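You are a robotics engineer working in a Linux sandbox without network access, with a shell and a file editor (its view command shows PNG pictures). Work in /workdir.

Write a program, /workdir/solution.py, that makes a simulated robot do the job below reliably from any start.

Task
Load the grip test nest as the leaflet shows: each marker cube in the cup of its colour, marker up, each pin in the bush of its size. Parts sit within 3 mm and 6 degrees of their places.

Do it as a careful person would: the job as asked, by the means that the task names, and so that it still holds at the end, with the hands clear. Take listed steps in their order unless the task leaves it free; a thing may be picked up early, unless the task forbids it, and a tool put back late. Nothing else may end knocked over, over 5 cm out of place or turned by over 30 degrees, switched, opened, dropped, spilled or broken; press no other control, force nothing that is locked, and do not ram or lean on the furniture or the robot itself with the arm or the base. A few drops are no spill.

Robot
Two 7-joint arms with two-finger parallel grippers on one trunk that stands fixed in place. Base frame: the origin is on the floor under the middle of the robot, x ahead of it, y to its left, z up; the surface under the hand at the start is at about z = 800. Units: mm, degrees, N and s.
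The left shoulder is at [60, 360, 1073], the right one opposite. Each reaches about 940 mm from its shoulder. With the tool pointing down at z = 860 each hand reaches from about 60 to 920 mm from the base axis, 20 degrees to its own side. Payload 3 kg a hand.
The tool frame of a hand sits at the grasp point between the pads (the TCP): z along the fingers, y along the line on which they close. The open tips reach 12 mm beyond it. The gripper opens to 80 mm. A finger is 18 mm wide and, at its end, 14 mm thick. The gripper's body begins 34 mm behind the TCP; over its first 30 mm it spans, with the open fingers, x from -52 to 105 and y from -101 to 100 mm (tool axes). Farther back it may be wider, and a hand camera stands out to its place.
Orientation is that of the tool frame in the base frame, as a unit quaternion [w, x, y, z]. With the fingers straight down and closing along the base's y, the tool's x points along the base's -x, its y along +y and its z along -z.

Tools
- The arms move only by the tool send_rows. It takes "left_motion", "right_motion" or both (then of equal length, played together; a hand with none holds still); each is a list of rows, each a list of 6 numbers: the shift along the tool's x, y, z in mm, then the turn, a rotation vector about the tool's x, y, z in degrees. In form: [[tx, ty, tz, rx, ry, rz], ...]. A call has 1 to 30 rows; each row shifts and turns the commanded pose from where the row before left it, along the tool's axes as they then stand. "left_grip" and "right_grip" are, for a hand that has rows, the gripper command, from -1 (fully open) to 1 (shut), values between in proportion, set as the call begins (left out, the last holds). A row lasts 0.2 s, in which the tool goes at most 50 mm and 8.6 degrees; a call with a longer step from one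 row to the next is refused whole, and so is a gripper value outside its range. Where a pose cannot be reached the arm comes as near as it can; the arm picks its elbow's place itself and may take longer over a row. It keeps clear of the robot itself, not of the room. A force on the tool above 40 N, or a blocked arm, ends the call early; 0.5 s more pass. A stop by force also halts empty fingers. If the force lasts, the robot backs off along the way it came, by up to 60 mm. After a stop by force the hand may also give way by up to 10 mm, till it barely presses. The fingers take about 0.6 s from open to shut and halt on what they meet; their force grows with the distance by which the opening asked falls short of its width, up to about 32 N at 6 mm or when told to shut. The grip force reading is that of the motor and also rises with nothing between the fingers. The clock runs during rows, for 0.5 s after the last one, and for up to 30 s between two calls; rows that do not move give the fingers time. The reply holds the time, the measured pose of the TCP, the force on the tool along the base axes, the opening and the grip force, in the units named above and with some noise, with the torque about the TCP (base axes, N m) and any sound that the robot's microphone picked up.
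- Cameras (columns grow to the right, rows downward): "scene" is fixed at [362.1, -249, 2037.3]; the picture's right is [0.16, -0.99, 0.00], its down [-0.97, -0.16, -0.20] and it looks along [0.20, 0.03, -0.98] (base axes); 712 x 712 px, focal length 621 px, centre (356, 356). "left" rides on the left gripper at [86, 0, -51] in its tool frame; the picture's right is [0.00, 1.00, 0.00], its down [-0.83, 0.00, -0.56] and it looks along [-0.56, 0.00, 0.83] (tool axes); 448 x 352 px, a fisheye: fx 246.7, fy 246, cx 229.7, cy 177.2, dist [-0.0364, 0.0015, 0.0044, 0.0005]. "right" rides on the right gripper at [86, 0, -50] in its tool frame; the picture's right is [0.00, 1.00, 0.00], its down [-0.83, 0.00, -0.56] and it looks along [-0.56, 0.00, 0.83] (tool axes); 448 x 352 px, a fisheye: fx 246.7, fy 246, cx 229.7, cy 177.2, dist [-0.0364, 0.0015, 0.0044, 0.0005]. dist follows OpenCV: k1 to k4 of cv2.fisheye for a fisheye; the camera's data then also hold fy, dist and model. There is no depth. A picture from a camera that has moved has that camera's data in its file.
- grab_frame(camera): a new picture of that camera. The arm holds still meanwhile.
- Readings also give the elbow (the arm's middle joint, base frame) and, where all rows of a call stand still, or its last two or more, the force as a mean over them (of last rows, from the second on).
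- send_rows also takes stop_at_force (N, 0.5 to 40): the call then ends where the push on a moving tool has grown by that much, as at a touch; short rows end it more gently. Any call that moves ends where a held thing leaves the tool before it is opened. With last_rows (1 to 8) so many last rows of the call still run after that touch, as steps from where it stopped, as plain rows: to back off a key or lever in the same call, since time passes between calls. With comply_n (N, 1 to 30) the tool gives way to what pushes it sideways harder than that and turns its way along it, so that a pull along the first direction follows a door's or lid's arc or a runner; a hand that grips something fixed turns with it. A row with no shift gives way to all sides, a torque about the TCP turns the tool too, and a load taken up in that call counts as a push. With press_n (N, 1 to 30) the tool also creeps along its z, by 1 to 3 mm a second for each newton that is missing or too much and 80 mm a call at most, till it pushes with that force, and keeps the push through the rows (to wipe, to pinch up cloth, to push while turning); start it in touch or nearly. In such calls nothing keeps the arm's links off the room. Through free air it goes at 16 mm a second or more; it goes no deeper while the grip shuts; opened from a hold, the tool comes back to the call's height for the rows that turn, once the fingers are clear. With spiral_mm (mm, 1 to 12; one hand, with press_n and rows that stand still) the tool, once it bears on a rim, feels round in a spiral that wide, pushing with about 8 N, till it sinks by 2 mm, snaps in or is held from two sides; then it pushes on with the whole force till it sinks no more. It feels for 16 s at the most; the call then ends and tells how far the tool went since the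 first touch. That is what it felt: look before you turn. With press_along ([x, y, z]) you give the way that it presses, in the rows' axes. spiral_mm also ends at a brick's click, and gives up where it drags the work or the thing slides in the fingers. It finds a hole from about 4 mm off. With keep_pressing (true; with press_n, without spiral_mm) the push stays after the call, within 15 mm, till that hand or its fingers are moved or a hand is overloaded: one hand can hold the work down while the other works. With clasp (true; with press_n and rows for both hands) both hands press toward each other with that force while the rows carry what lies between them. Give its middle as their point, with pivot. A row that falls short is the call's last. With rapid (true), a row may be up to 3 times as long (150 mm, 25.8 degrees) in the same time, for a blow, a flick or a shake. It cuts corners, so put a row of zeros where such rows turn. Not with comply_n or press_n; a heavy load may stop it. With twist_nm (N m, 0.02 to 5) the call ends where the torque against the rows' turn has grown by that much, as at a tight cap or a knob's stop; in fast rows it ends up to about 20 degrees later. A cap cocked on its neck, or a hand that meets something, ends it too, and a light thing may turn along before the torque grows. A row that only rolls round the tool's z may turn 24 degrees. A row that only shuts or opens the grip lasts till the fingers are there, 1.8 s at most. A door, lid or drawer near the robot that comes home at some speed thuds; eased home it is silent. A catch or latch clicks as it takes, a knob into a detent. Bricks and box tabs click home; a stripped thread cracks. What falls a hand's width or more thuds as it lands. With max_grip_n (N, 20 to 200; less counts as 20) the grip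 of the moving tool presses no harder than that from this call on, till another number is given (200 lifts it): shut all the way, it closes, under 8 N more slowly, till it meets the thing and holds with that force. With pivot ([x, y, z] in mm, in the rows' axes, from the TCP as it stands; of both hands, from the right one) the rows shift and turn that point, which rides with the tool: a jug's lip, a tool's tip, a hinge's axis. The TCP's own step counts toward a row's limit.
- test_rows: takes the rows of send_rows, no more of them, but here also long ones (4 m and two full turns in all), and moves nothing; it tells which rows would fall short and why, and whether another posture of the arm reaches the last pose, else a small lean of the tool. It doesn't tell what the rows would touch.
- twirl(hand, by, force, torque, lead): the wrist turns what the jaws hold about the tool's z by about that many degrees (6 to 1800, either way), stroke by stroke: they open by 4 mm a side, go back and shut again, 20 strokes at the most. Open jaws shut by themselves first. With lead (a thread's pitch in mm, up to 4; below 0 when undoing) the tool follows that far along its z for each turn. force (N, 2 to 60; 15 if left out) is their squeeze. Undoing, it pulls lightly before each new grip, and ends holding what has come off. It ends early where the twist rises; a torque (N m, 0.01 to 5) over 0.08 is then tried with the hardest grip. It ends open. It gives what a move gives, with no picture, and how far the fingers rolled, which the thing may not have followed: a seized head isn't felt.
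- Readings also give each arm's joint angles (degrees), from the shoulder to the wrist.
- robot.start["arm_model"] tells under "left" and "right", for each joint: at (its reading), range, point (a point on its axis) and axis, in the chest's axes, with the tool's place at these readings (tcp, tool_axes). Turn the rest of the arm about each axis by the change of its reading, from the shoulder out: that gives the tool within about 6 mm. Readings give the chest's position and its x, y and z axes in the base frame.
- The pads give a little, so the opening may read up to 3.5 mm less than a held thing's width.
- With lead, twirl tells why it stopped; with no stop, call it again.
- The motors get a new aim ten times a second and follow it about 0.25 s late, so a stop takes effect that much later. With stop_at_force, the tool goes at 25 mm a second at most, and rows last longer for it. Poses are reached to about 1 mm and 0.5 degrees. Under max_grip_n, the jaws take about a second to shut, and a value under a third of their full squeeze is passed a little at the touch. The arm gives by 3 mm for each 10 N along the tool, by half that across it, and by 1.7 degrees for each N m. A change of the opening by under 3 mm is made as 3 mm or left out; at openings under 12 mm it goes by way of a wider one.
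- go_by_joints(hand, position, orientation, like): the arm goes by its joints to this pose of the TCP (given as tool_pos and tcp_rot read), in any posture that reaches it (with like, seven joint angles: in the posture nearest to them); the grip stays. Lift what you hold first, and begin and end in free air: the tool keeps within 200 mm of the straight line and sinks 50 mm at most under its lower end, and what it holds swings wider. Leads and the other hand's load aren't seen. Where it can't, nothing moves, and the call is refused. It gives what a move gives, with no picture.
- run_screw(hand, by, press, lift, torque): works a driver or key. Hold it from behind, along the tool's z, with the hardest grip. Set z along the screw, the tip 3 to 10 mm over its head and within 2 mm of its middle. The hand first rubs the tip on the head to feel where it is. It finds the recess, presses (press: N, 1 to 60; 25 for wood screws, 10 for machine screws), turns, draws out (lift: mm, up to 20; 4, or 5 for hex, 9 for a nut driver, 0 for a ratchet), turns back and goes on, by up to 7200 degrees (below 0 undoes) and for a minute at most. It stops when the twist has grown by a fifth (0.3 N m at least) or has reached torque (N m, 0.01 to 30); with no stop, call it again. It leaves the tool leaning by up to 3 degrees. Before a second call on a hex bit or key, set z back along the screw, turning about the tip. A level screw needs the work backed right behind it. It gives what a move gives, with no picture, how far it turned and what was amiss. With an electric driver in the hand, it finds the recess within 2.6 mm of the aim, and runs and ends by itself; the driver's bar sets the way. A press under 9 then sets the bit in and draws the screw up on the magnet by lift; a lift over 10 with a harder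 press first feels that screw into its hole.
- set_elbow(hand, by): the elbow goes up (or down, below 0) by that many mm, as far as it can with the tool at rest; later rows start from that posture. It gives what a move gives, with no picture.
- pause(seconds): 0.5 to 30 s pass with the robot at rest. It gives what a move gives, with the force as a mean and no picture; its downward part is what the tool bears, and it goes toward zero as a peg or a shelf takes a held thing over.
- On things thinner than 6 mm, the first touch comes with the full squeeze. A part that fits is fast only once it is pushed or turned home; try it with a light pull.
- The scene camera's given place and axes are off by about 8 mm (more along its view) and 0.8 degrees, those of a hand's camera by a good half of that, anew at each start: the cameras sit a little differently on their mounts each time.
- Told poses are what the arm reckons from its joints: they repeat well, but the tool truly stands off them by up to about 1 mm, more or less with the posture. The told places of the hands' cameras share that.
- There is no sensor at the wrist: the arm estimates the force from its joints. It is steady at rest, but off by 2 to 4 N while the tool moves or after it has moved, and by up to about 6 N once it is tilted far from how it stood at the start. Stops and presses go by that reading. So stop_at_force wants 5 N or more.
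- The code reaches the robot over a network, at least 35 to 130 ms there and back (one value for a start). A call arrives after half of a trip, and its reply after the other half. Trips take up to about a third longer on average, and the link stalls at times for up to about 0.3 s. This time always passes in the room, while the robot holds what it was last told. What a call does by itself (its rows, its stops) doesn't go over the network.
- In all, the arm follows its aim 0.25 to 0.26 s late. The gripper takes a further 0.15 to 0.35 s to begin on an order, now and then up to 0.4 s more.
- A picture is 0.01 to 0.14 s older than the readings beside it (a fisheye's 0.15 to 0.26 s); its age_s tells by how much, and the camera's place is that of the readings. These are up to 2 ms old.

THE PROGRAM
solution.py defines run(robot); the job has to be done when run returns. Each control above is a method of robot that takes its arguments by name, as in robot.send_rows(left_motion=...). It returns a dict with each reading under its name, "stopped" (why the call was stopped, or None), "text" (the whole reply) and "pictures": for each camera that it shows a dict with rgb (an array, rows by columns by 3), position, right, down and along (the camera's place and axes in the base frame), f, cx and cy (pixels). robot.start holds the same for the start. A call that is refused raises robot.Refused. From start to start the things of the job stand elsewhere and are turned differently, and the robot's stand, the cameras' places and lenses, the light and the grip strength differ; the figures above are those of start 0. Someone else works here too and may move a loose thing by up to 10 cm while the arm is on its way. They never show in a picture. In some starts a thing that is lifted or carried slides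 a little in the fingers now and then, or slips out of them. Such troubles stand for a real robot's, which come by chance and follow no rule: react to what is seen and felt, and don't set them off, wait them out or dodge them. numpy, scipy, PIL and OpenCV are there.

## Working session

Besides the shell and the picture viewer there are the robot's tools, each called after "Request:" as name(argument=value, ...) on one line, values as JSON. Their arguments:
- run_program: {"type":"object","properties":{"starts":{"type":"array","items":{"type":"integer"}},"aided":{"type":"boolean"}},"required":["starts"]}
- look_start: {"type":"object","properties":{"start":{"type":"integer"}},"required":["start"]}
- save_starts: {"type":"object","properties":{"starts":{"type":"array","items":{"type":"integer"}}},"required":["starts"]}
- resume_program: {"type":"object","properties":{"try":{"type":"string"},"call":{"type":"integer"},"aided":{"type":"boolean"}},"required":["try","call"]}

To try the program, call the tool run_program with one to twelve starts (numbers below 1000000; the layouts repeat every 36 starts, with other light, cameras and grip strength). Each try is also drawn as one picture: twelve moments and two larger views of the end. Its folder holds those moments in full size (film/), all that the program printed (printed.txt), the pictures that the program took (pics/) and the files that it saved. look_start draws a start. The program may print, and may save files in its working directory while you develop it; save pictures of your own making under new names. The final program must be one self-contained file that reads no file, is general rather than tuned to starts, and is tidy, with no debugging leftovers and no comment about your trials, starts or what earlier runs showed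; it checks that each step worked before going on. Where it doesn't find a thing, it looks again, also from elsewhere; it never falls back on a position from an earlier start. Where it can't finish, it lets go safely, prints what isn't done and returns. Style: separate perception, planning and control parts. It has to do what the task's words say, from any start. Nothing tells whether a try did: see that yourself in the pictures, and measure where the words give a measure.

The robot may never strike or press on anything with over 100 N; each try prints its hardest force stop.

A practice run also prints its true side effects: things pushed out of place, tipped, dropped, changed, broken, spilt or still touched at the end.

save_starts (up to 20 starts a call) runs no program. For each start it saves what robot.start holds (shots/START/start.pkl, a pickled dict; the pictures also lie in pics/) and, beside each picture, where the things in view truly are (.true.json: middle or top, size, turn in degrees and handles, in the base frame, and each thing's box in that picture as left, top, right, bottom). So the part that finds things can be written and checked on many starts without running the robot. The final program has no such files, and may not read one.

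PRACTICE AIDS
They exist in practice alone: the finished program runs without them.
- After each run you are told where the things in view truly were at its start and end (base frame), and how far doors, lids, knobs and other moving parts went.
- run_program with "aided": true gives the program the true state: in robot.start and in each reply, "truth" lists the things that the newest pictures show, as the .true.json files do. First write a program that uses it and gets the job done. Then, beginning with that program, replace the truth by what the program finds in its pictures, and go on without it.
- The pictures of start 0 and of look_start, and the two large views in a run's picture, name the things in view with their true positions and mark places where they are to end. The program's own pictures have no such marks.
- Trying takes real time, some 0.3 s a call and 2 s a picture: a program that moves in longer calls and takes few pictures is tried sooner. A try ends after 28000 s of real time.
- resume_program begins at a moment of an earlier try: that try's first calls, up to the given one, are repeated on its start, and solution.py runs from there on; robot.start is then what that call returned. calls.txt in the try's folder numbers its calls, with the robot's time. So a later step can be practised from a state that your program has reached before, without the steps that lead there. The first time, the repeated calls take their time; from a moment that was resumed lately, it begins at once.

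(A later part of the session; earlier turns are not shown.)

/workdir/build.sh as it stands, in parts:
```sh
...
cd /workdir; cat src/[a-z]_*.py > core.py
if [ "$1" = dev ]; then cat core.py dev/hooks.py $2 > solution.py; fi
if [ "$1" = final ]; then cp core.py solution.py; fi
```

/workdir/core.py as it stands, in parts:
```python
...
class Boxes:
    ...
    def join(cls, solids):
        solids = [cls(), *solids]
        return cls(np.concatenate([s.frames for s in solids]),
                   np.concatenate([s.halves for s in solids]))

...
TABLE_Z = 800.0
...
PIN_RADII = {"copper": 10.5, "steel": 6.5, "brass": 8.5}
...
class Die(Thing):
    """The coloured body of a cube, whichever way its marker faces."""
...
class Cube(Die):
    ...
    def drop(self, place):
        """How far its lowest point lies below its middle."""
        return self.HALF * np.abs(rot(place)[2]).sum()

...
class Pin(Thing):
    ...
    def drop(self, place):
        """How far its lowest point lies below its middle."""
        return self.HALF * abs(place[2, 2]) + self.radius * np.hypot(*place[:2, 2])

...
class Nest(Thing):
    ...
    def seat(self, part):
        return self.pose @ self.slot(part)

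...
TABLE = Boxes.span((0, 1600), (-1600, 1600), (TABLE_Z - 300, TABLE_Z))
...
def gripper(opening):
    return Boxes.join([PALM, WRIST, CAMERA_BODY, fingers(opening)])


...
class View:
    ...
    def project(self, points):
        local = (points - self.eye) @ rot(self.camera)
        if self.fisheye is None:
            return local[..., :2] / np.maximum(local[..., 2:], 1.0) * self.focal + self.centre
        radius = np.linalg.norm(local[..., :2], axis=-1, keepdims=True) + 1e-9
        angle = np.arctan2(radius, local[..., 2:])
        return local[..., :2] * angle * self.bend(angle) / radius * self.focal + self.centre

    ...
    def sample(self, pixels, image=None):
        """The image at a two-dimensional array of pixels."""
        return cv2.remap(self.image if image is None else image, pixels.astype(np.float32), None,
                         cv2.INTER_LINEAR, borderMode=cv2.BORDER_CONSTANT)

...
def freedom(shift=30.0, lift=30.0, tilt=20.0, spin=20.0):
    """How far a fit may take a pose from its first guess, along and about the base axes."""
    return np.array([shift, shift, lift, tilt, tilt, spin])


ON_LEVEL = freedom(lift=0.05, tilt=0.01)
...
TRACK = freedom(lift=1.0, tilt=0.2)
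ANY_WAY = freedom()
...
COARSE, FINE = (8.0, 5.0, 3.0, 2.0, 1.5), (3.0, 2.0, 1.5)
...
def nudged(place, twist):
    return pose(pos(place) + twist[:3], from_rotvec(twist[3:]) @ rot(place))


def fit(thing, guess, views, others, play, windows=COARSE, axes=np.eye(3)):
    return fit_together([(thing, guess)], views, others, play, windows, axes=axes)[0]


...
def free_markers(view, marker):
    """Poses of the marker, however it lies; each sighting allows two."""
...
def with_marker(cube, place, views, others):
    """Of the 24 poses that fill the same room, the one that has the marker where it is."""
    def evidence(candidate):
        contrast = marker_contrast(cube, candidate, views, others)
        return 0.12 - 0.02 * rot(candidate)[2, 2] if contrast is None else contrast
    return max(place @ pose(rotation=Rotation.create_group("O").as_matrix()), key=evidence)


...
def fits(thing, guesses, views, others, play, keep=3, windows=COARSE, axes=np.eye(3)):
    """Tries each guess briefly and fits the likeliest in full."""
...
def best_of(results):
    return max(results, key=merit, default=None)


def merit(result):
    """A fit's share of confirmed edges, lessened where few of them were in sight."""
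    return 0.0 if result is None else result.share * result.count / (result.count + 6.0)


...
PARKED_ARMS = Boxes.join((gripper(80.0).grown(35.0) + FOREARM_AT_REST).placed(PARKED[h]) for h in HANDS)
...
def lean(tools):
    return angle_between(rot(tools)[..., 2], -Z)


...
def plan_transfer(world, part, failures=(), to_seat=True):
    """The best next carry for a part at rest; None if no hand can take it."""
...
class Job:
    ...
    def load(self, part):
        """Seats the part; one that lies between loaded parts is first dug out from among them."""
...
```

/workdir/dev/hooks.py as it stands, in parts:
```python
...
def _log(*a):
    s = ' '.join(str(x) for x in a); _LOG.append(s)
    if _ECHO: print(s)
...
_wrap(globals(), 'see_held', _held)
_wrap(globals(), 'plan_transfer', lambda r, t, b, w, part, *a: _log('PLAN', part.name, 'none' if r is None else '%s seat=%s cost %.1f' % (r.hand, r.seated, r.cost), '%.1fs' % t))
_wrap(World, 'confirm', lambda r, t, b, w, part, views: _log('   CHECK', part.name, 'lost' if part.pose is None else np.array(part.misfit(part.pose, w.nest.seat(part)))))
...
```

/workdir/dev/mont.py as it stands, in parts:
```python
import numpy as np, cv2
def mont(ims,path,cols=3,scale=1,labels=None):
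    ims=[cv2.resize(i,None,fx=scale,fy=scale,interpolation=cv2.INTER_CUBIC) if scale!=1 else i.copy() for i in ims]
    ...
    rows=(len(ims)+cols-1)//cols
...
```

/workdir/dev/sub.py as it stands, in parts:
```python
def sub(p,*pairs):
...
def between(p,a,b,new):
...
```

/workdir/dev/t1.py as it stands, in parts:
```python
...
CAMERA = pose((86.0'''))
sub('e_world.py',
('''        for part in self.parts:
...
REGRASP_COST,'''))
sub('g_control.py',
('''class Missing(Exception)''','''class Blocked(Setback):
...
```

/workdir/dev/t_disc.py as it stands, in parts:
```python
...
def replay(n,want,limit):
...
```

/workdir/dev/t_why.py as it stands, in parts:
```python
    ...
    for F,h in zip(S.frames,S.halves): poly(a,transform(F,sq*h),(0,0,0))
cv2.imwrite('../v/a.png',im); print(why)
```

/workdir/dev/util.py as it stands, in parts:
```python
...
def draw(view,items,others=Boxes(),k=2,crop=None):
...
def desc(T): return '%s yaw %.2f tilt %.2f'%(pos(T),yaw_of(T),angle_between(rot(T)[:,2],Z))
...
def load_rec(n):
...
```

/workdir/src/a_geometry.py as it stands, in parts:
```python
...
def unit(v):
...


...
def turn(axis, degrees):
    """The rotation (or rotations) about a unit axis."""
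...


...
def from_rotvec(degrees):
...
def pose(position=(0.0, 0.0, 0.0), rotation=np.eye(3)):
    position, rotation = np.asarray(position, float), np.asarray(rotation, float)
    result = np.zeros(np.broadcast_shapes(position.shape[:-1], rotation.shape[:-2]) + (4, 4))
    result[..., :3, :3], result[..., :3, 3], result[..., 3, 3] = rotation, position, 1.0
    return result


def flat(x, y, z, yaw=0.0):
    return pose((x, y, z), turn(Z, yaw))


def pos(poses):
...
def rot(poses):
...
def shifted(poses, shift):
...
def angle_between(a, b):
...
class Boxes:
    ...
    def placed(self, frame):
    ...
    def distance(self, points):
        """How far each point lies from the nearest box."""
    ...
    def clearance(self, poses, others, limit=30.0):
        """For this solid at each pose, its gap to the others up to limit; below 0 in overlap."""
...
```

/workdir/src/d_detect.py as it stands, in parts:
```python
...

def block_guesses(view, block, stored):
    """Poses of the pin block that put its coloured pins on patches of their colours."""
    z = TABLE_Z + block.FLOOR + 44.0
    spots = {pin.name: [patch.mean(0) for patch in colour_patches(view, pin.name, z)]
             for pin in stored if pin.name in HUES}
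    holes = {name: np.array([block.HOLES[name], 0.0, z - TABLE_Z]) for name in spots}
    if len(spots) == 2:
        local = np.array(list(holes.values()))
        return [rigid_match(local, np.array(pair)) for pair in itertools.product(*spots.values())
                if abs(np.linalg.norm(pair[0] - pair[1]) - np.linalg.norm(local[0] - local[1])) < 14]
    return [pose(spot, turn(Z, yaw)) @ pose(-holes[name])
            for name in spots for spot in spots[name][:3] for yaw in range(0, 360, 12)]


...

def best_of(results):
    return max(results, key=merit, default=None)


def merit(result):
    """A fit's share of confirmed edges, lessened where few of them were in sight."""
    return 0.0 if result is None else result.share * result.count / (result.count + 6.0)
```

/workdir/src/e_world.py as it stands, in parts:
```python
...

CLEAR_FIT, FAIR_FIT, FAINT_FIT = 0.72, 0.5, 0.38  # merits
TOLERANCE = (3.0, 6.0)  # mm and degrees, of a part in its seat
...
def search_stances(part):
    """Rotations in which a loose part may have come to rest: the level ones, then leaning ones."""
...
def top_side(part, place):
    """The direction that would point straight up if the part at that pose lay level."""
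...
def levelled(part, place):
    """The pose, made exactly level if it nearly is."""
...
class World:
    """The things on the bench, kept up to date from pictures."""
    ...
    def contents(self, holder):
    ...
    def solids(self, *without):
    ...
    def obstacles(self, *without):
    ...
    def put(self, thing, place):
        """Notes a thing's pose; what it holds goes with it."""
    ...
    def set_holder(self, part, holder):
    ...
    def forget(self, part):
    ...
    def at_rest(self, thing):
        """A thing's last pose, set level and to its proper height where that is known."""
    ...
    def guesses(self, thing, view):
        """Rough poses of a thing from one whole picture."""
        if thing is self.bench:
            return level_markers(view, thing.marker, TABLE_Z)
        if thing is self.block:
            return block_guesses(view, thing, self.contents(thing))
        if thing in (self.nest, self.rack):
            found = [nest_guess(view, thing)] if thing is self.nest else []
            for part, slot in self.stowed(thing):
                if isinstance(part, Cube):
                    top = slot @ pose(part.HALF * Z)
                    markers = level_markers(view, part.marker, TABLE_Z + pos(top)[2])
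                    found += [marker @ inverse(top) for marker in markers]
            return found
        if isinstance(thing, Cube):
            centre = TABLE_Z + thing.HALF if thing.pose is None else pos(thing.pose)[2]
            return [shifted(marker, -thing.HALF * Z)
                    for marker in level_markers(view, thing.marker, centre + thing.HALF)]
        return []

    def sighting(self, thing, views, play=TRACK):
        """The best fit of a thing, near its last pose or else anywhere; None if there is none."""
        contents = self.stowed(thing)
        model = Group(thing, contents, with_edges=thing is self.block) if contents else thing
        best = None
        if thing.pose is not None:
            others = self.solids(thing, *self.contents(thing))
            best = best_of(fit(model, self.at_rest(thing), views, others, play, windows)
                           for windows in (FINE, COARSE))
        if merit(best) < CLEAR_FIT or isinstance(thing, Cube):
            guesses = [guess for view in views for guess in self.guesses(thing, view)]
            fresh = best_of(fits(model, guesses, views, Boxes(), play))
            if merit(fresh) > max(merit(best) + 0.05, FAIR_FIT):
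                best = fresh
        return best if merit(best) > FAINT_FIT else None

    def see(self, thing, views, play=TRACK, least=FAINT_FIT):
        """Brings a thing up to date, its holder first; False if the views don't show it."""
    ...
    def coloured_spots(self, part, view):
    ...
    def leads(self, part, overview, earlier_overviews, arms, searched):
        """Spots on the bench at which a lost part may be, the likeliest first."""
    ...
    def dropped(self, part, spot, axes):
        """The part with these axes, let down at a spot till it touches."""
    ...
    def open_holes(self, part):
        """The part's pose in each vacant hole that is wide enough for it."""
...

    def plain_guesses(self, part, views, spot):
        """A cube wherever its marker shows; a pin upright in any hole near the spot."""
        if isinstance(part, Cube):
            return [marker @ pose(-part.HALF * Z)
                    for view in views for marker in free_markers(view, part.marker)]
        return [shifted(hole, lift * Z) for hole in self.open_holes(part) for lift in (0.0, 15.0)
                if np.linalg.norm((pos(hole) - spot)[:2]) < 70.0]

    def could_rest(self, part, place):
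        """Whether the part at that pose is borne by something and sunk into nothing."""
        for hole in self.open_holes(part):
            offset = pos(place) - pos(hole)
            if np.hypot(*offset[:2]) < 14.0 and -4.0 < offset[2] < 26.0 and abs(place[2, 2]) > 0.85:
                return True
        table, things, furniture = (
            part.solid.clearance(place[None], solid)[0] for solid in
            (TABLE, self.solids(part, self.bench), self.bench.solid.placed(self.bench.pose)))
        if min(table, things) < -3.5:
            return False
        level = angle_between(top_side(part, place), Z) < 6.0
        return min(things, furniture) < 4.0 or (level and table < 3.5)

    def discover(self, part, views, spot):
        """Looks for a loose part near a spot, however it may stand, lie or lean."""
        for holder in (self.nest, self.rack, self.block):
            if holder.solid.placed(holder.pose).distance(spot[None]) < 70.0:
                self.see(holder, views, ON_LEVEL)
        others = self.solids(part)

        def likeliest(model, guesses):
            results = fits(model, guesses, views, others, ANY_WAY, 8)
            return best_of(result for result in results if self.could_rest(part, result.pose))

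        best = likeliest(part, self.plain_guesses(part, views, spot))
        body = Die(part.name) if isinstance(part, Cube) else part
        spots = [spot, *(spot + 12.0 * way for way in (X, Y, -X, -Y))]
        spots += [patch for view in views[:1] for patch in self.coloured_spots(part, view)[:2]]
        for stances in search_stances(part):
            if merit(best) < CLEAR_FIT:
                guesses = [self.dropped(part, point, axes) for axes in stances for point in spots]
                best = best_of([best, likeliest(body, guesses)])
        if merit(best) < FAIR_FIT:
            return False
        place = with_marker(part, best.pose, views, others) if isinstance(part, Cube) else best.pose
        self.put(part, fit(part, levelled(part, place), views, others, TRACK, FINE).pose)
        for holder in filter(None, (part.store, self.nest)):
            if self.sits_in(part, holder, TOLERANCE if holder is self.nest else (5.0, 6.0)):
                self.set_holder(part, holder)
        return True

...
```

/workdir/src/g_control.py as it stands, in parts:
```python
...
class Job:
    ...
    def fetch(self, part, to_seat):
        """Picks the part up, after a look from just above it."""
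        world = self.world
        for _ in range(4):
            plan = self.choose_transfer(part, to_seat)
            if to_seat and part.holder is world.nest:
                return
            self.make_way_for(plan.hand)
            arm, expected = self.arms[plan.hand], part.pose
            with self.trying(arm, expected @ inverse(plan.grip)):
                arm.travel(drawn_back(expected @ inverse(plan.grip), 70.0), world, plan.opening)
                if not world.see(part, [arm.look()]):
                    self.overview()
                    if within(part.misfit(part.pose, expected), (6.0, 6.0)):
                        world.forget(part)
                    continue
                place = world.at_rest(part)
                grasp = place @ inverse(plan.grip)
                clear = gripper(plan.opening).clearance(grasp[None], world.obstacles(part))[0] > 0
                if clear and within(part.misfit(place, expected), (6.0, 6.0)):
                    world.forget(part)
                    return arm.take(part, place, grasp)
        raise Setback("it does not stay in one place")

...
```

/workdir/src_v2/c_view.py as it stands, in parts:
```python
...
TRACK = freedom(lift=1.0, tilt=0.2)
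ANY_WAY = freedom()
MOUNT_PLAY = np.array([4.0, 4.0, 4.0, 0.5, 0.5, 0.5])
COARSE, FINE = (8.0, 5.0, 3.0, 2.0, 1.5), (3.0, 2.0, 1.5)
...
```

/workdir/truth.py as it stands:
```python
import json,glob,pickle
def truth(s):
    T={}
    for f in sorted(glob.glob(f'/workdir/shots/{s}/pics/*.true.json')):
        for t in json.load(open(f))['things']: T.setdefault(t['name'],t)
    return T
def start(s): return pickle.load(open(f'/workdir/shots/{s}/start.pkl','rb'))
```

```bash
cd /workdir/dev && grep -n -B16 -A9 "DISCOVER brass" ../runs/009_start101/log.txt | grep -vE "^[0-9]+-#[0-9]+ [0-9]+s" | sed -E 's/\s+/ /g' | cut -c1-150 | head -22; echo; grep -n -B10 -A26 -m1 "DISCOVER blue.*True" ../runs/009_start106/log.txt | grep -vE "sight (nest|rack|pin|bench)" | sed -E 's/\s+/ /g' | cut -c1-130
```

```text
350-PLACE brass seat=False cost 10.5 [ 520. -140. 830.] y-144.9 t0.0
352-SETBACK it slipped out of the fingers
354-#241 pic scene
355- sight bench 1 [ 933.97 -656.09 800. ] y-90.1 t0.0 m0.92 n72 d [ 0.01 0. 0. -0. -0. 0.01] 0.0s
356- sight nest 1 [ 739.52 -288. 800. ] y-116.0 t0.0 m0.78 n138 d [ 0.15 -0.7 -0.03 0. 0. 0.02] 0.1s
357- sight rack 1 [664.21 18.17 800. ] y-62.9 t0.0 m0.94 n153 d [-0.12 -1.28 0.8 -0.25 -0.15 -0.07] 0.0s
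358- sight pin block 1 [840.85 239.84 800. ] y-106.7 t0.0 m0.51 n60 d [-0.83 -4.2 0.55 0.07 0.16 0.79] 0.0s
359- LEADS [[817.0, 177.0], [863.0, 287.0], [807.0, 223.0], [837.0, 211.0], [656.0, 87.0], [683.0, 31.0], [615.0, 61.0], [636.0, 11.0]]
361-#244 pic left
363-#247 pic left
365-#250 pic left
366: DISCOVER brass [817.04 176.76 818. ] 3 False None 4.6s
368-#253 pic left
370-#256 pic left
372-#259 pic left
373: DISCOVER brass [862.68 287.45 818. ] 3 True [849.3 269.04 836.13] y4.5 t0.1 m0.88 None 4.8s
374-PLAN brass left seat=False cost 11.7 0.2s
376-#262 pic left
377- sight brass 1 [849.11 269.55 835.63] y4.5 t0.1 m0.75 n35 d [-0.19 0.5 -0.5 -0.03 -0.05 -0. ] 0.0s
382-PLACE brass seat=False cost 10.5 [ 520. -140. 830.] y-45.3 t0.0

68- LEADS [[407.0, -773.0], [391.0, -618.0], [728.0, -649.0], [691.0, -646.0], [361.0, -714.0], [262.0, -597.0], [335.0, -752.0], 
69-#44 70s r 14 [422.0, -733.2, 957.1] [-110.2 -0.1 0.2] w 0.0 F [-0.8, -0.4, -0.5] q [-26 4 -20 132 2 44 63] 
70-#45 pic right
71-#47 73s r 11 [379.1, -739.7, 957.5] [-49.5 -0.1 -0. ] w 0.0 F [0.9, -0.3, -1.3] q [-30 0 -20 136 0 43 -1] 
72-#48 pic right
73-#50 76s r 11 [365.5, -779.8, 957.7] [10.1 0.1 0.1] w 0.0 F [0.3, 0.4, -1.8] q [-33 4 -21 132 2 44 -65] 
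74-#51 pic right
75: DISCOVER blue [ 407.24 -772.51 818. ] 3 True [ 709.34 -895.41 821.73] y-2.6 t169.6 m0.59 None 11.0s
76-PLAN blue right seat=False cost 33.9 0.2s
77-#53 91s r 16 [696.7, -887.1, 931.2] [70.6 58.7 19.1] w 49.5 F [1.0, 0.7, -4.6] q [-14 54 -30 76 -57 33 -63] ['right_grip'] 
78-#54 pic right
79- sight blue 1 [ 706.28 -897. 821.9 ] y-92.1 t0.0 m0.91 n60 d [ -3.06 -1.59 0.17 118. -128.66 13.96] 0.1s
80-PLAN blue right seat=True cost 7.9 0.1s
81-#55 test right hand would fall short: row 3, 4, 5, 6, 7, 8, 9 (row 3: the arm is stretched; short by 1.0 mm and 13.0 degrees; a
82-#57 98s r 29 [705.8, -897.5, 923.9] [-91.9 -32.4 -0.1] w 49.5 F [0.5, 0.9, -2.6] q [-14 64 -39 58 8 47 59] ['right_grip'] 
83-#58 pic right
84- sight blue 1 [ 706.97 -898.21 818.43] y-92.4 t0.1 m0.91 n85 d [ 0.69 -1.21 -3.46 -0.06 -0.04 -0.33] 0.1s
85-#59 100s r 6 [707.0, -897.9, 860.8] [-92.4 -33.5 -0.1] w 49.5 F [0.4, -0.7, -2.2] q [-15 70 -38 56 8 43 62] 
86-#60 103s r 10 [707.4, -897.9, 832.9] [-92.4 -33.5 -0.1] w 49.5 F [0.4, -1.2, -3.4] q [-16 74 -38 54 8 42 63] ['stop_at_force'] 
87-#61 105s r 6 [707.3, -898.0, 832.9] [-92.4 -33.5 -0.1] w 37.4 F [-0.3, -0.9, -3.2] q [-16 74 -38 54 8 42 63] ['right_grip'] 
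88-#62 107s r 5 [706.4, -898.7, 868.7] [-92.4 -33.5 -0.1] w 37.4 F [0.4, 0.4, -4.1] q [-15 70 -38 57 8 44 62] 
89-PLACE blue seat=True cost 2.2 [ 563.01 -429.06 860.97] y-67.4 t0.0
90-#64 109s r 20 [674.1, -791.3, 888.6] [-86.8 -33.4 -0.1] w 0.4 F [1.1, -1.6, -2.9] q [ 5 52 -44 93 7 28 60] stopped in row 5 (ri
91-SETBACK it slipped out of the fingers
92-#66 112s r 14 [319.3, -619.6, 1119.4] [-29.8 -0.2 -0.1] w 0.0 F [0.2, -0.6, -1.1] q [ 0 -44 -37 143 -26 76 8] 
93-#67 114s r 0 [319.8, -619.6, 1119.9] [-29.9 -0.2 -0.1] w 0.0 F [-0.5, -1.1, -0.5] q [-19 -37 -22 144 -14 72 -2] ['hand', 'posit
94-#68 pic scene
99- LEADS [[330.0, -683.0], [681.0, -651.0], [674.0, -791.0], [728.0, -649.0], [333.0, -591.0], [410.0, -650.0], [268.0, -791.0], 
100-#70 118s r 14 [344.4, -642.6, 957.2] [-110. 0.1 0.3] w 0.0 F [-0.2, -0.5, -1.2] q [-32 -15 -13 154 -5 42 69] 
101-#71 pic right
```

```bash
cd /workdir/dev && cat > x.py <<'E'
from sub import *
sub('e_world.py',
("CLEAR_FIT, FAIR_FIT, FAINT_FIT = 0.72, 0.5, 0.38  # merits","SURE_FIT, CLEAR_FIT, FAIR_FIT, FAINT_FIT = 0.8, 0.72, 0.5, 0.38  # merits"),
("""        table, things, furniture = (
            part.solid.clearance(place[None], solid)[0] for solid in
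            (TABLE, self.solids(part, self.bench), self.bench.solid.placed(self.bench.pose)))
        if min(table, things) < -3.5:
            return False
        level = angle_between(top_side(part, place), Z) < 6.0
        return min(things, furniture) < 4.0 or (level and table < 3.5)
""","""        over_table = pos(place)[2] - part.drop(place) - TABLE_Z
        if over_table < -2.0 or part.solid.gap(place, self.solids(part, self.bench)) < -3.5:
            return False
        level = angle_between(top_side(part, place), Z) < 6.0
        return (level and over_table < 3.5) or part.solid.gap(place, self.solids(part)) < 4.0
"""),
("""            return best_of(result for result in results if self.could_rest(part, result.pose))
""","""            return best_of(result for result in results
                           if merit(result) > SURE_FIT or self.could_rest(part, result.pose))
"""),
("""        self.put(part, fit(part, levelled(part, place), views, others, TRACK, FINE).pose)
""","""        best = fit(part, levelled(part, place), views, others, TRACK, FINE)
        if merit(best) < FAINT_FIT:
            return False
        self.put(part, best.pose)
"""),
("""        if thing is self.block:
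            return block_guesses""","""        if thing in (self.rack, self.block) and thing.pose is not None and not self.contents(thing):
            return [thing.pose @ flat(x, y, 0) for x in range(-36, 37, 12) for y in (-14, 0, 14)]
        if thing is self.block:
            return block_guesses"""))
sub('a_geometry.py',("""        return result


def box_gap""","""        return result

    def gap(self, place, others):
        return self.clearance(place[None], others)[0]


def box_gap"""))
sub('g_control.py',("gripper(plan.opening).clearance(grasp[None], world.obstacles(part))[0] > 0","gripper(plan.opening).gap(grasp, world.obstacles(part)) > 0"))
s=open('hooks.py').read()
s=s.replace("lambda r, t, b, w, part, *a: _log('PLAN'","lambda r, t, b, w, part, *a, **k: _log('PLAN'").replace("'%s seat=%s cost %.1f' % (r.hand, r.seated, r.cost)","'%s seat=%s cost %.1f open %.0f' % (r.hand, r.seated, r.cost, r.opening)")
open('hooks.py','w').write(s)
E
python x.py && ../build.sh && cat >> t_disc.py <<'E'
    if a=='a': replay((9,101),lambda p,r:r.startswith('True'),20); replay((11,13),lambda p,r:p=='steel' and r.startswith('True'),3)
    if a=='b':
        import core; V,M=load_rec((11,2)); W=World(); p=W.parts[6]
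        for t,P in zip(W.fixtures,(flat(931.7,-606,800,-90.1),flat(716.6,-290,800,-80.7),flat(617.7,29,800,-67.8),flat(792.4,291,800,-82.3))): W.put(t,P)
        for u in W.parts[:6]: u.pose=W.nest.seat(u); W.set_holder(u,W.nest)
        W.forget(p); p.whereabouts=np.array([554.,-4,911]); Ls=W.leads(p,V[309],[V[293],V[min(k for k in V if V[k].cam=='scene' and k>10)]],PARKED_ARMS,[]); print([x[:2].round().tolist() for x in Ls[:8]])
        vs=[V[k] for k in (312,315,318)]; print(W.discover(p,vs,Ls[0]),desc(p.pose),merit(fit(p,p.pose,vs,W.solids(p),ON_LEVEL*.001,(1.5,)))); pl=plan_transfer(W,p); print(pl.hand,pl.cost,pl.opening,pl.seated)
E
export OMP_NUM_THREADS=1 OPENBLAS_NUM_THREADS=1; python t_disc.py a & python t_disc.py b; wait; timeout 300 python t_cover.py
```

```text
Shell command timed out.
Tool interaction exceeded 880.0 seconds.
```

```bash

```

```text
(no output)
```

```bash
ps aux --sort=-rss | head -6 | cut -c1-150; free -m
```

```text
USER       PID %CPU %MEM    VSZ   RSS TTY      STAT START   TIME COMMAND
root         1  0.4  0.3  67560 12916 ?        S<Ll 07:47   1:34 /process_api --firecracker-init --addr 0.0.0.0:2024 --max-ws-buffer-size 32768 --bloc
agent     4576  0.0  0.1   5392  4272 ?        Ss   14:18   0:00 bash /dev/fd/3
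agent     4589  0.0  0.1   7112  4220 ?        R    14:18   0:00 ps aux --sort=-rss
agent     4591  0.0  0.0   7696  3444 ?        S    14:18   0:00 cut -c1-150
               total        used        free      shared  buff/cache   available
Mem:            3984         275        3808          13          47        3708
Swap:              0           0           0
```

```bash
cd /workdir/dev && export OMP_NUM_THREADS=1 OPENBLAS_NUM_THREADS=1 && grep -c could_rest ../core.py && grep -c SURE_FIT ../core.py && ls -la ../runs/011_start13/rec.pkl ../runs/011_start2/rec.pkl && cat > x.py <<'E'
import pickle,re
for d,n in (('011_start2',420),('011_start13',1150)):
    f='/workdir/runs/%s/'%d; S,C=pickle.load(open(f+'rec.pkl','rb')); del C[n:]; pickle.dump((S,C),open(f+'rec.pkl','wb')); del C
    L=open(f+'log.txt').read().split('\n'); k=next(i for i,l in enumerate(L) if re.match(r'#(\d+)',l) and int(re.match(r'#(\d+)',l).group(1))>n); open(f+'log_full.txt','w').write('\n'.join(L)); open(f+'log.txt','w').write('\n'.join(L[:k]))
E
timeout 200 python x.py; timeout 200 python t_disc.py b; timeout 200 python t_disc.py a
```

```text
2
2
-rw-r--r-- 1 agent agent 1432059645 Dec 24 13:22 ../runs/011_start13/rec.pkl
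-rw-r--r-- 1 agent agent  452227074 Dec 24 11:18 ../runs/011_start2/rec.pkl
[[592.0, 34.0], [554.0, -4.0], [808.0, 317.0], [370.0, 42.0], [576.0, 85.0], [818.0, -273.0], [792.0, 291.0], [644.0, 55.0]]
True [585.8   34.23 824.91] yaw 120.22 tilt 78.60 0.6449901797598966
left 21.893004691397202 25.0 False
(9, 101) steel True [840.34 244.05 836.4 ] y-107.8 t4.5 m0.67 pin b => [840. 244. 837.] t5 m0.69 5s
(9, 101) brass True [849.3 269.04 836.13] y4.5 t0.1 m0.88 None 4.8s => [849. 269. 836.] t0 m0.89 1s
```

```bash
cd /workdir/dev && export OMP_NUM_THREADS=1 OPENBLAS_NUM_THREADS=1 && cat > x.py <<'E'
from util import *
V,M=load_rec((11,2)); W=World(); p=W.parts[6]
for t,P in zip(W.fixtures,(flat(931.7,-606,800,-90.1),flat(716.6,-290,800,-80.7),flat(617.7,29,800,-67.8),flat(792.4,291,800,-82.3))): W.put(t,P)
for u in W.parts[:6]: u.pose=W.nest.seat(u); W.set_holder(u,W.nest)
W.forget(p); vs=[V[k] for k in (312,315,318)]; W.discover(p,vs,np.array([592.,34,818])); P=p.pose; rng=np.random.default_rng(0)
R=fits(p,[nudged(P,rng.normal(0,[3,3,3,4,4,4])) for _ in range(30)],vs,W.solids(p),ANY_WAY,30,FINE); R.sort(key=merit,reverse=True)
for r in R[:12:2]: print(pos(r.pose),rot(r.pose)[:,2],'%.2f'%merit(r),W.could_rest(p,r.pose),'%.1f'%p.solid.gap(r.pose,W.solids(p)))
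mont([draw(v,[(p,Q)],W.solids(p),5,300) for Q in (P,R[0].pose) for v in vs],'../v/a.png',3)
E
timeout 200 python x.py
```

```text
[585.55  33.98 825.34] [0.84 0.5  0.21] 0.65 True -3.1
[587.88  38.2  824.06] [0.82 0.56 0.12] 0.63 False -3.5
[588.01  34.59 819.67] [0.79 0.56 0.26] 0.60 False -4.4
[583.59  33.63 826.71] [0.78 0.54 0.32] 0.59 False -4.7
[589.04  36.1  826.64] [0.86 0.48 0.13] 0.58 True 0.3
[589.38  36.22 822.63] [0.85 0.51 0.15] 0.57 False -3.5
```

View /workdir/v/a.png

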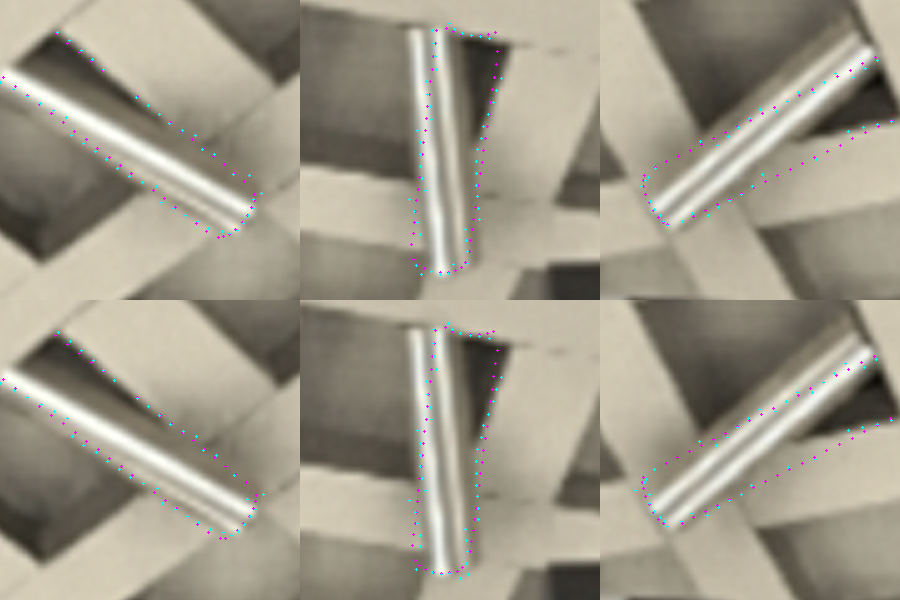

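```bash
cd /workdir/dev && export OMP_NUM_THREADS=1 OPENBLAS_NUM_THREADS=1 && cat > streak.py <<'E'
from util import *
def streakiness(pin, places, views):
    along, across = np.meshgrid(np.linspace(-28, 28, 15), np.linspace(-0.85, 0.85, 9) * pin.radius)
    axis, total = rot(places)[:, :, 2], 0.0
    for view in views:
        side = unit(np.cross(axis, view.eye - pos(places)))
        points = pos(places)[:, None] + along.reshape(-1, 1) * axis[:, None] + across.reshape(-1, 1) * side[:, None]
        values = view.sample(view.project(points)).mean(2).reshape(-1, *along.shape)
        total = total + np.abs(np.diff(values, axis=1)).mean((1, 2)) - np.abs(np.diff(values, axis=2)).mean((1, 2))
    return total / len(views)
def along_streaks(pin, place, views):
    rng = np.random.default_rng(0); best=place[None]
    for scale in (1.0, 0.7, 0.5, 0.3, 0.2):
        moves = rng.normal(0, scale, (400, 6)) * (4, 4, 4, 8, 8, 8)
        start = best[rng.integers(len(best), size=len(moves))]
        places = np.r_[best, pose(pos(start) + moves[:, :3], from_rotvec(moves[:, 3:]) @ rot(start))]
        best = places[np.argsort(-streakiness(pin, places, views))[:8]]
    return best[0]
E
cat > x.py <<'E'
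from streak import *
import time
V,M=load_rec((11,2)); W=World(); p=W.parts[6]
for t,P in zip(W.fixtures,(flat(931.7,-606,800,-90.1),flat(716.6,-290,800,-80.7),flat(617.7,29,800,-67.8),flat(792.4,291,800,-82.3))): W.put(t,P)
for u in W.parts[:6]: u.pose=W.nest.seat(u); W.set_holder(u,W.nest)
W.forget(p); vs=[V[k] for k in (312,315,318)]; W.discover(p,vs,np.array([592.,34,818])); P=p.pose
t=time.time(); Q=along_streaks(p,P,vs); print(time.time()-t); R=fit(p,Q,vs,W.solids(p),freedom(3,3,2,2),FINE).pose;  R2=fit(p,Q,vs,W.solids(p),ANY_WAY,COARSE).pose
for r in (P,Q,R,R2): print(pos(r),rot(r)[:,2],'m%.2f'%merit(fit(p,r,vs,W.solids(p),ON_LEVEL*.001,(1.5,))),'s%.3f'%streakiness(p,r[None],vs)[0],W.could_rest(p,r),'%.1f'%p.solid.gap(r,W.solids(p)))
mont([draw(v,[(p,T)],W.solids(p),4,280) for T in (Q,R) for v in vs],'../v/a.png',3)
E
timeout 200 python x.py
```

```text
0.13219571113586426
[585.64  34.06 825.16] [0.85 0.49 0.2 ] m0.65 s0.012 True -3.0
[589.75  32.5  826.11] [0.73 0.64 0.25] m0.47 s0.130 True 0.7
[589.86  32.98 824.37] [0.77 0.61 0.22] m0.49 s0.113 True -0.9
[588.    34.02 827.21] [0.71 0.64 0.3 ] m0.66 s0.106 True -0.0
```

View /workdir/v/a.png

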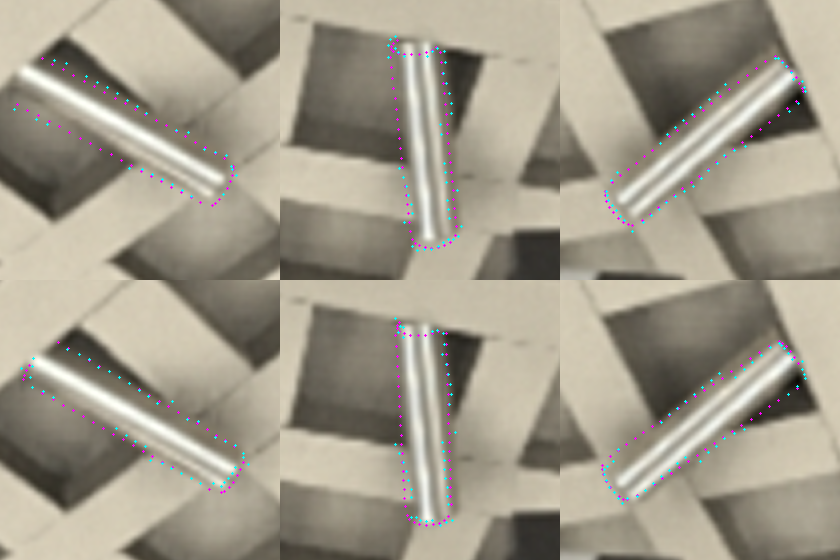

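```bash
cd /workdir/dev && export OMP_NUM_THREADS=1 OPENBLAS_NUM_THREADS=1 && cat > x.py <<'E'
from streak import *
import t_disc, core, time
def wide(pin,spot,views,W):
    rng=np.random.default_rng(0); n=6000
    best=pose(spot+rng.uniform((-30,-30,-12),(30,30,35),(n,3)), turn(Z,rng.uniform(0,360,n))@turn(X,90-60*rng.random(n)**3))
    best=best[np.argsort(-streakiness(pin,best,views))[:40]]
    for scale in (1.0,0.7,0.5,0.3,0.2):
        moves = rng.normal(0, scale, (600, 6)) * (4, 4, 4, 8, 8, 8); start = best[rng.integers(len(best), size=len(moves))]
        places = np.r_[best, pose(pos(start) + moves[:, :3], from_rotvec(moves[:, 3:]) @ rot(start))]
        best = places[np.argsort(-streakiness(pin, places, views))[:20]]
    return best[0]
def disc(W,p,vs,spot):
    t=time.time(); Q=wide(p,spot,vs,W); R=fit(p,Q,vs,W.solids(p),ANY_WAY)
    print('   streak %s t%.0f s%.3f | fit %s t%.0f m%.2f s%.3f rest %d %.1fs'%(pos(Q).round(),angle_between(rot(Q)[:,2],Z),streakiness(p,Q[None],vs)[0],pos(R.pose).round(1),angle_between(rot(R.pose)[:,2],Z),merit(R),streakiness(p,R.pose[None],vs)[0],W.could_rest(p,R.pose),time.time()-t),end=' <- '); return False
World.discover=disc
for n,k in (((9,102),3),((11,9),5),((10,104),2),((11,2),5),((11,13),3)): t_disc.replay(n,lambda p,r:p in PIN_RADII and (r.startswith('True') or n==(11,2)),k)
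E
timeout 400 python x.py | sed -E 's/=> False.*//; s/ None.*//; s/\([0-9, ]+\) //' | cut -c1-170
```

```text
   streak [ 797. -209.  819.] t84 s0.101 | fit [ 798.3 -210.2  809.7] t88 m0.93 s0.072 rest 1 0.9s <- copper True [ 798.42 -210.05 809.61] y140.0 t90.2 m0.94 Non 
   streak [551.   7. 821.] t85 s0.116 | fit [554.    8.6 810.6] t90 m0.82 s0.070 rest 1 0.9s <- copper True [554.06 8.59 810.64] y56.7 t90.1 m0.82
   streak [474.  18. 816.] t87 s0.127 | fit [473.3  23.3 810.3] t90 m0.90 s0.077 rest 1 0.9s <- copper True [473.28 23.25 810.31] y84.7 t90.1 m0.91
   streak [ 586. -159.  824.] t27 s0.102 | fit [ 579.1 -148.8  825.2] t37 m0.23 s-0.008 rest 0 0.8s <- steel True [ 620.3 -160.78 837.89] y-0.0 t0.1 m0.79
   streak [529. -31. 816.] t88 s0.124 | fit [528.8 -30.5 808.5] t89 m0.91 s0.095 rest 1 1.0s <- brass True [528.81 -30.7 808.5 ] y11.6 t90.0 m0.94
   streak [607. 147. 812.] t84 s0.065 | fit [604.  148.3 810.9] t82 m0.04 s0.050 rest 1 0.8s <- brass True [642.67 109.67 830.57] y-0.0 t0.2 m0.92
   streak [588.  32. 827.] t76 s0.121 | fit [588.2  34.5 826.8] t74 m0.64 s0.102 rest 1 0.9s <- steel False
   streak [802. 327. 858.] t35 s0.041 | fit [798.2 327.8 861.4] t30 m0.20 s0.011 rest 0 0.9s <- steel True [810.13 286.85 828.7 ] y7.6 t90.0 m0.58
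   streak [775. 255. 817.] t99 s0.049 | fit [779.6 251.5 818.2] t119 m0.12 s0.009 rest 0 0.8s <- steel True [817.39 260.78 823.9 ] y7.0 t90.0 m0.72
   streak [797. 250. 817.] t33 s0.043 | fit [805.6 253.4 815.8] t46 m0.28 s-0.019 rest 0 0.8s <- steel True [814.67 263.16 832.13] y10.2 t103.1 m0.24
   streak [769. 285. 823.] t92 s0.059 | fit [774.9 278.  814.6] t76 m0.43 s0.033 rest 0 0.9s <- steel True [809.48 299.26 827.79] y8.0 t90.0 m0.53
   streak [819. 147. 822.] t38 s0.102 | fit [827.6 153.1 812.3] t39 m0.10 s0.084 rest 0 0.8s <- copper True [779.01 149.16 860.22] y-47.0 t0.2 m0.85
   streak [ 688. -181.  820.] t93 s0.149 | fit [ 690.2 -187.   810. ] t91 m0.92 s0.118 rest 1 0.8s <- copper True [ 689.99 -187.1 810.19] y96.5 t90.1 m0.93
   streak [ 685. -181.  820.] t92 s0.145 | fit [ 690.3 -187.1  809.7] t90 m0.91 s0.119 rest 1 0.9s <- copper True [ 690.25 -187.13 809.81] y96.4 t90.0 m0.92
```

```bash
cd /workdir/dev && export OMP_NUM_THREADS=1 OPENBLAS_NUM_THREADS=1 && cat > x.py <<'E'
from sub import *
sub('d_detect.py',
('''def best_of(results):
    return max(results, key=merit, default=None)


''',''),
("def block_guesses(",'''def streakiness(pin, places, views):
    """For a pin at each pose, how much more the views vary across it than along it."""
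    along, across = np.meshgrid(np.linspace(-28, 28, 15), np.linspace(-0.85, 0.85, 9) * pin.radius)
    centres, axes, scores = pos(places)[:, None], rot(places)[:, None, :, 2], []
    for view in views:
        sides = unit(np.cross(axes, view.eye - centres))
        points = centres + along.reshape(-1, 1) * axes + across.reshape(-1, 1) * sides
        values = view.sample(view.project(points)).mean(2).reshape(-1, *along.shape)
        steps_across, steps_along = (np.abs(np.diff(values, axis=k)).mean((1, 2)) for k in (1, 2))
        scores.append(steps_across - steps_along)
    return np.mean(scores, axis=0)


def streak_guess(pin, spot, views):
    """The pose near a spot that lays a fallen pin along the clearest highlights."""
    rng, count = np.random.default_rng(0), 6000
    headings, slopes = rng.uniform(0, 360, count), 60 * rng.random(count) ** 3
    places = pose(spot + rng.uniform((-30, -30, -12), (30, 30, 35), (count, 3)),
                  turn(Z, headings) @ turn(X, 90 - slopes))
    for scale in (4.0, 2.8, 2.0, 1.2, 0.8):
        leaders = places[np.argsort(-streakiness(pin, places, views))[:30]]
        parents, moves = np.repeat(leaders, 20, axis=0), rng.normal(0, scale, (2, 600, 3))
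        children = pose(pos(parents) + moves[0], from_rotvec(2 * moves[1]) @ rot(parents))
        places = np.r_[leaders, children]
    return places[streakiness(pin, places, views).argmax()]


def block_guesses('''),
("""    return 0.0 if result is None else result.share * result.count / (result.count + 6.0)
""",'''    return 0.0 if result is None else result.share * result.count / (result.count + 6.0)


def best_of(results, thing=None, views=()):
    """The best of the fits, or None; for a pin it counts that its highlights run along it."""
    def evidence(result):
        streaks = streakiness(thing, result.pose[None], views)[0] if isinstance(thing, Pin) else 0.0
        return merit(result) + 2.0 * max(streaks, 0.0)
    return max(results, key=evidence, default=None)
'''))
sub('e_world.py',
("""            best = best_of(fit(model, self.at_rest(thing), views, others, play, windows)
                           for windows in (FINE, COARSE))""","""            best = best_of([fit(model, self.at_rest(thing), views, others, play, windows)
                            for windows in (FINE, COARSE)], thing, views)"""),
('''        """A cube wherever its marker shows; a pin upright in any hole near the spot."""''','''        """A cube wherever its marker shows; a pin along its highlights or in a hole nearby."""'''),
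("""        return [shifted(hole, lift * Z) for hole in self.open_holes(part) for lift in (0.0, 15.0)
                if np.linalg.norm((pos(hole) - spot)[:2]) < 70.0]
""","""        holes = [hole for hole in self.open_holes(part) if np.linalg.norm(pos(hole) - spot) < 72.0]
        return [streak_guess(part, spot, views), *holes, *(shifted(h, 15.0 * Z) for h in holes)]
"""))
between('e_world.py',"        def likeliest(model","        body = Die(","""        def credible(model, guesses):
            return [result for result in fits(model, guesses, views, others, ANY_WAY, 8)
                    if merit(result) > SURE_FIT
                    or (merit(result) > FAIR_FIT and self.could_rest(part, result.pose))]

        found = credible(part, self.plain_guesses(part, views, spot))
""")
between('e_world.py',"            if merit(best) < CLEAR_FIT:\n                guesses = [self.dropped","        place = with_marker","""            if not any(merit(result) > CLEAR_FIT for result in found):
                guesses = [self.dropped(part, point, axes) for axes in stances for point in spots]
                found += credible(body, guesses)
        best = best_of(found, part, views)
        if best is None:
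            return False
""")
E
python x.py && ../build.sh && timeout 100 python t_disc.py b && timeout 300 python t_cover.py && sed -n '215,330p' ../runs/011_start13/log.txt | grep -nE "INJECT|pic scene" ; grep -nE "INJECT" -A3 ../runs/011_start13/log.txt | grep -E "#" | cut -c1-70; grep -n "INJECT drop steel" -A2 ../runs/011_start2/log.txt | cut -c1-70; sed -n '300,306p' ../runs/011_start2/calls.txt
```

```text
[[592.0, 34.0], [554.0, -4.0], [808.0, 317.0], [370.0, 42.0], [576.0, 85.0], [818.0, -273.0], [792.0, 291.0], [644.0, 55.0]]
True [585.8   34.23 824.91] yaw 120.22 tilt 78.60 0.6449901797598966
left 21.893004691397202 25.0 False
1152 none 40 max t 4.2
cube level  1/263; pin level  12/250; cube level up rack 0/146; cube tilt up rack 0/114; cube level up nest 0/79; pin level up pin block 0/56; pin level up nest 18/36; cube tilt up nest 0/26; cube level up  0/26; cube tilt nest 0/26; pin tilt nest 3/13; pin level bench 4/12; pin level rack 1/7; pin level pin block 1/5
6:#151 pic scene
23:INJECT drop red [ 620.2 -201.4  928.4]
28:#166 pic scene
71:#198 pic scene
106:#221 pic scene
104-#65 100s r 2 [651.9, -260.6, 933.3] [32.6 -0.   0.4] w 46.4 F [0.5
105-#66 102s r 6 [650.9, -260.8, 933.2] [32.6 -0.   0.4] w 0.0 F [0.8,
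238-#162 239s r 2 [620.3, -201.2, 928.5] [95.1 -0.1  0.1] w 45.6 F [-1
239-#163 241s r 6 [620.3, -201.2, 928.5] [95.1 -0.1  0.1] w 0.0 F [-0.
338-#232 352s r 2 [557.4, -352.2, 951.7] [69.4 -0.3 -0.1] w 45.6 F [-0
339-#233 354s r 6 [557.4, -352.2, 951.7] [69.4 -0.3 -0.1] w 0.0 F [-0.
928-#692 1008s l 2 [716.6, 108.5, 945.1] [-66.7  -0.2   0. ] w 28.6 F 
929-#693 1010s l 6 [716.6, 108.5, 945.1] [-66.7  -0.2   0. ] w 0.0 F [
960-#719 1062s r 2 [723.4, -239.7, 942.2] [145.2 -31.7   0. ] w 28.9 F
961-#720 1064s r 6 [723.4, -239.7, 942.1] [145.2 -31.7   0. ] w 0.0 F 
432:INJECT drop steel [554.4  -3.7 911.5]
433-#304 470s l 2 [554.1, -4.2, 911.6] [-53.4   0.2  -0.2] w 20.5 F [0
434-#305 472s l 6 [554.1, -4.2, 911.6] [-53.4   0.2  -0.2] w 0.0 F [0.
300 465.0 s send_rows
301 465.1 s test_rows
302 467.8 s send_rows
303 469.2 s send_rows
304 470.1 s send_rows
305 472.3 s send_rows
306 472.3 s test_rows
```

```bash
cd /workdir/dev && export OMP_NUM_THREADS=1 OPENBLAS_NUM_THREADS=1 && cat > x.py <<'E'
from util import *
V,M=load_rec((11,2)); W=World(); p=W.parts[6]
for t,P in zip(W.fixtures,(flat(931.7,-606,800,-90.1),flat(716.6,-290,800,-80.7),flat(617.7,29,800,-67.8),flat(792.4,291,800,-82.3))): W.put(t,P)
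W.forget(p); vs=[V[k] for k in (312,315,318)]; rng=np.random.default_rng(1)
for k in range(8):
    Q=streak_guess(p,np.array([592.,34,818])+(k>0)*rng.normal(0,6,3)*(1,1,0),vs); print(pos(Q),'s%.3f'%streakiness(p,Q[None],vs)[0],end=' | ')
    for play,w in ((ANY_WAY,COARSE),(freedom(tilt=0.5,spin=0.5),COARSE),(freedom(tilt=0.2,spin=0.2),COARSE[1:])):
        R=fit(p,Q,vs,W.solids(p),play,w); print(pos(R.pose).round(),'m%.2f s%.3f'%(merit(R),streakiness(p,R.pose[None],vs)[0]),end=' | ')
    print()
E
timeout 200 python x.py
```

```text
[589.42  33.3  825.19] s0.130 | [587.  37. 825.] m0.46 s0.059 | [588.  34. 827.] m0.51 s0.109 | [587.  32. 826.] m0.68 s0.104 | 
[589.46  33.22 824.91] s0.131 | [584.  38. 828.] m0.40 s0.026 | [587.  35. 827.] m0.44 s0.099 | [587.  33. 825.] m0.69 s0.102 | 
[589.33  33.17 825.35] s0.131 | [584.  38. 828.] m0.41 s0.022 | [588.  35. 826.] m0.43 s0.099 | [588.  35. 826.] m0.43 s0.099 | 
[590.28  33.9  824.43] s0.130 | [590.  39. 821.] m0.35 s0.049 | [588.  35. 826.] m0.46 s0.097 | [590.  35. 823.] m0.63 s0.120 | 
[589.46  33.55 825.07] s0.130 | [584.  36. 827.] m0.52 s0.024 | [586.  33. 824.] m0.69 s0.090 | [587.  34. 825.] m0.46 s0.097 | 
[590.08  34.01 824.79] s0.131 | [584.  36. 829.] m0.41 s0.039 | [587.  35. 826.] m0.46 s0.095 | [589.  35. 825.] m0.55 s0.110 | 
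[589.05  33.09 825.3 ] s0.130 | [590.  36. 823.] m0.57 s0.079 | [589.  35. 825.] m0.46 s0.114 | [588.  33. 824.] m0.67 s0.107 | 
[589.73  33.85 825.07] s0.130 | [589.  34. 822.] m0.64 s0.068 | [587.  33. 824.] m0.74 s0.090 | [588.  35. 825.] m0.53 s0.103 | 
```

```bash
cd /workdir/dev && export OMP_NUM_THREADS=1 OPENBLAS_NUM_THREADS=1 && cat > x.py <<'E'
from sub import *
sub('c_view.py',("ANY_WAY = freedom()\n","SHIFT_ONLY = freedom(tilt=0.2, spin=0.2)\nANY_WAY = freedom()\n"))
between('e_world.py',"    def plain_guesses(","    def could_rest(","")
between('e_world.py',"    def discover(","        for holder in filter(None, (part.store","""    def candidates(self, part, views, spot):
        \"\"\"Credible fits of a loose part near a spot; the long search only if none is clear.\"\"\"
        others = self.solids(part)

        def credible(model, guesses, play=ANY_WAY, windows=COARSE):
            return [result for result in fits(model, guesses, views, others, play, 8, windows)
                    if merit(result) > SURE_FIT
                    or (merit(result) > FAIR_FIT and self.could_rest(part, result.pose))]

        if isinstance(part, Cube):
            markers = [marker for view in views for marker in free_markers(view, part.marker)]
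            found = credible(part, [marker @ pose(-part.HALF * Z) for marker in markers])
        else:
            streak = streak_guess(part, spot, views)  # highlights lie above the axis
            lowered = [shifted(streak, -depth * Z) for depth in (0.0, 1.5, 3.0, 5.0)]
            holes = [shifted(hole, lift * Z) for hole in self.open_holes(part) for lift in (0, 15)
                     if np.linalg.norm(pos(hole) - spot) < 72.0]
            found = credible(part, [streak, *holes]) + credible(part, lowered, SHIFT_ONLY, COARSE[1:])
        body = Die(part.name) if isinstance(part, Cube) else part
        spots = [spot, *(spot + 12.0 * way for way in (X, Y, -X, -Y))]
        spots += self.coloured_spots(part, views[0])[:2]
        for stances in search_stances(part):
            if not any(merit(result) > CLEAR_FIT for result in found):
                guesses = [self.dropped(part, point, axes) for axes in stances for point in spots]
                found += credible(body, guesses)
        return found

    def discover(self, part, views, spot):
        \"\"\"Looks for a loose part near a spot, however it may stand, lie or lean.\"\"\"
        for holder in (self.nest, self.rack, self.block):
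            if holder.solid.placed(holder.pose).distance(spot[None]) < 70.0:
                self.see(holder, views, ON_LEVEL)
        best, others = best_of(self.candidates(part, views, spot), part, views), self.solids(part)
        if best is None:
            return False
        place = with_marker(part, best.pose, views, others) if isinstance(part, Cube) else best.pose
        best = fit(part, levelled(part, place), views, others, SHIFT_ONLY, FINE)
        if merit(best) < FAINT_FIT:
            return False
        self.put(part, best.pose)
""")
E
python x.py && ../build.sh dev && timeout 100 python t_disc.py b; cat ../dev/hooks.py | grep -n _ECHO | head -3
```

```text
[[592.0, 34.0], [554.0, -4.0], [808.0, 317.0], [370.0, 42.0], [576.0, 85.0], [818.0, -273.0], [792.0, 291.0], [644.0, 55.0]]
True [590.03  32.88 821.23] yaw 131.44 tilt 73.46 0.7121742407164238
right 40.84994256448529 25.0 False
9:    if _ECHO: print(s)
10:_ECHO = False
58:        if not _ECHO:
```

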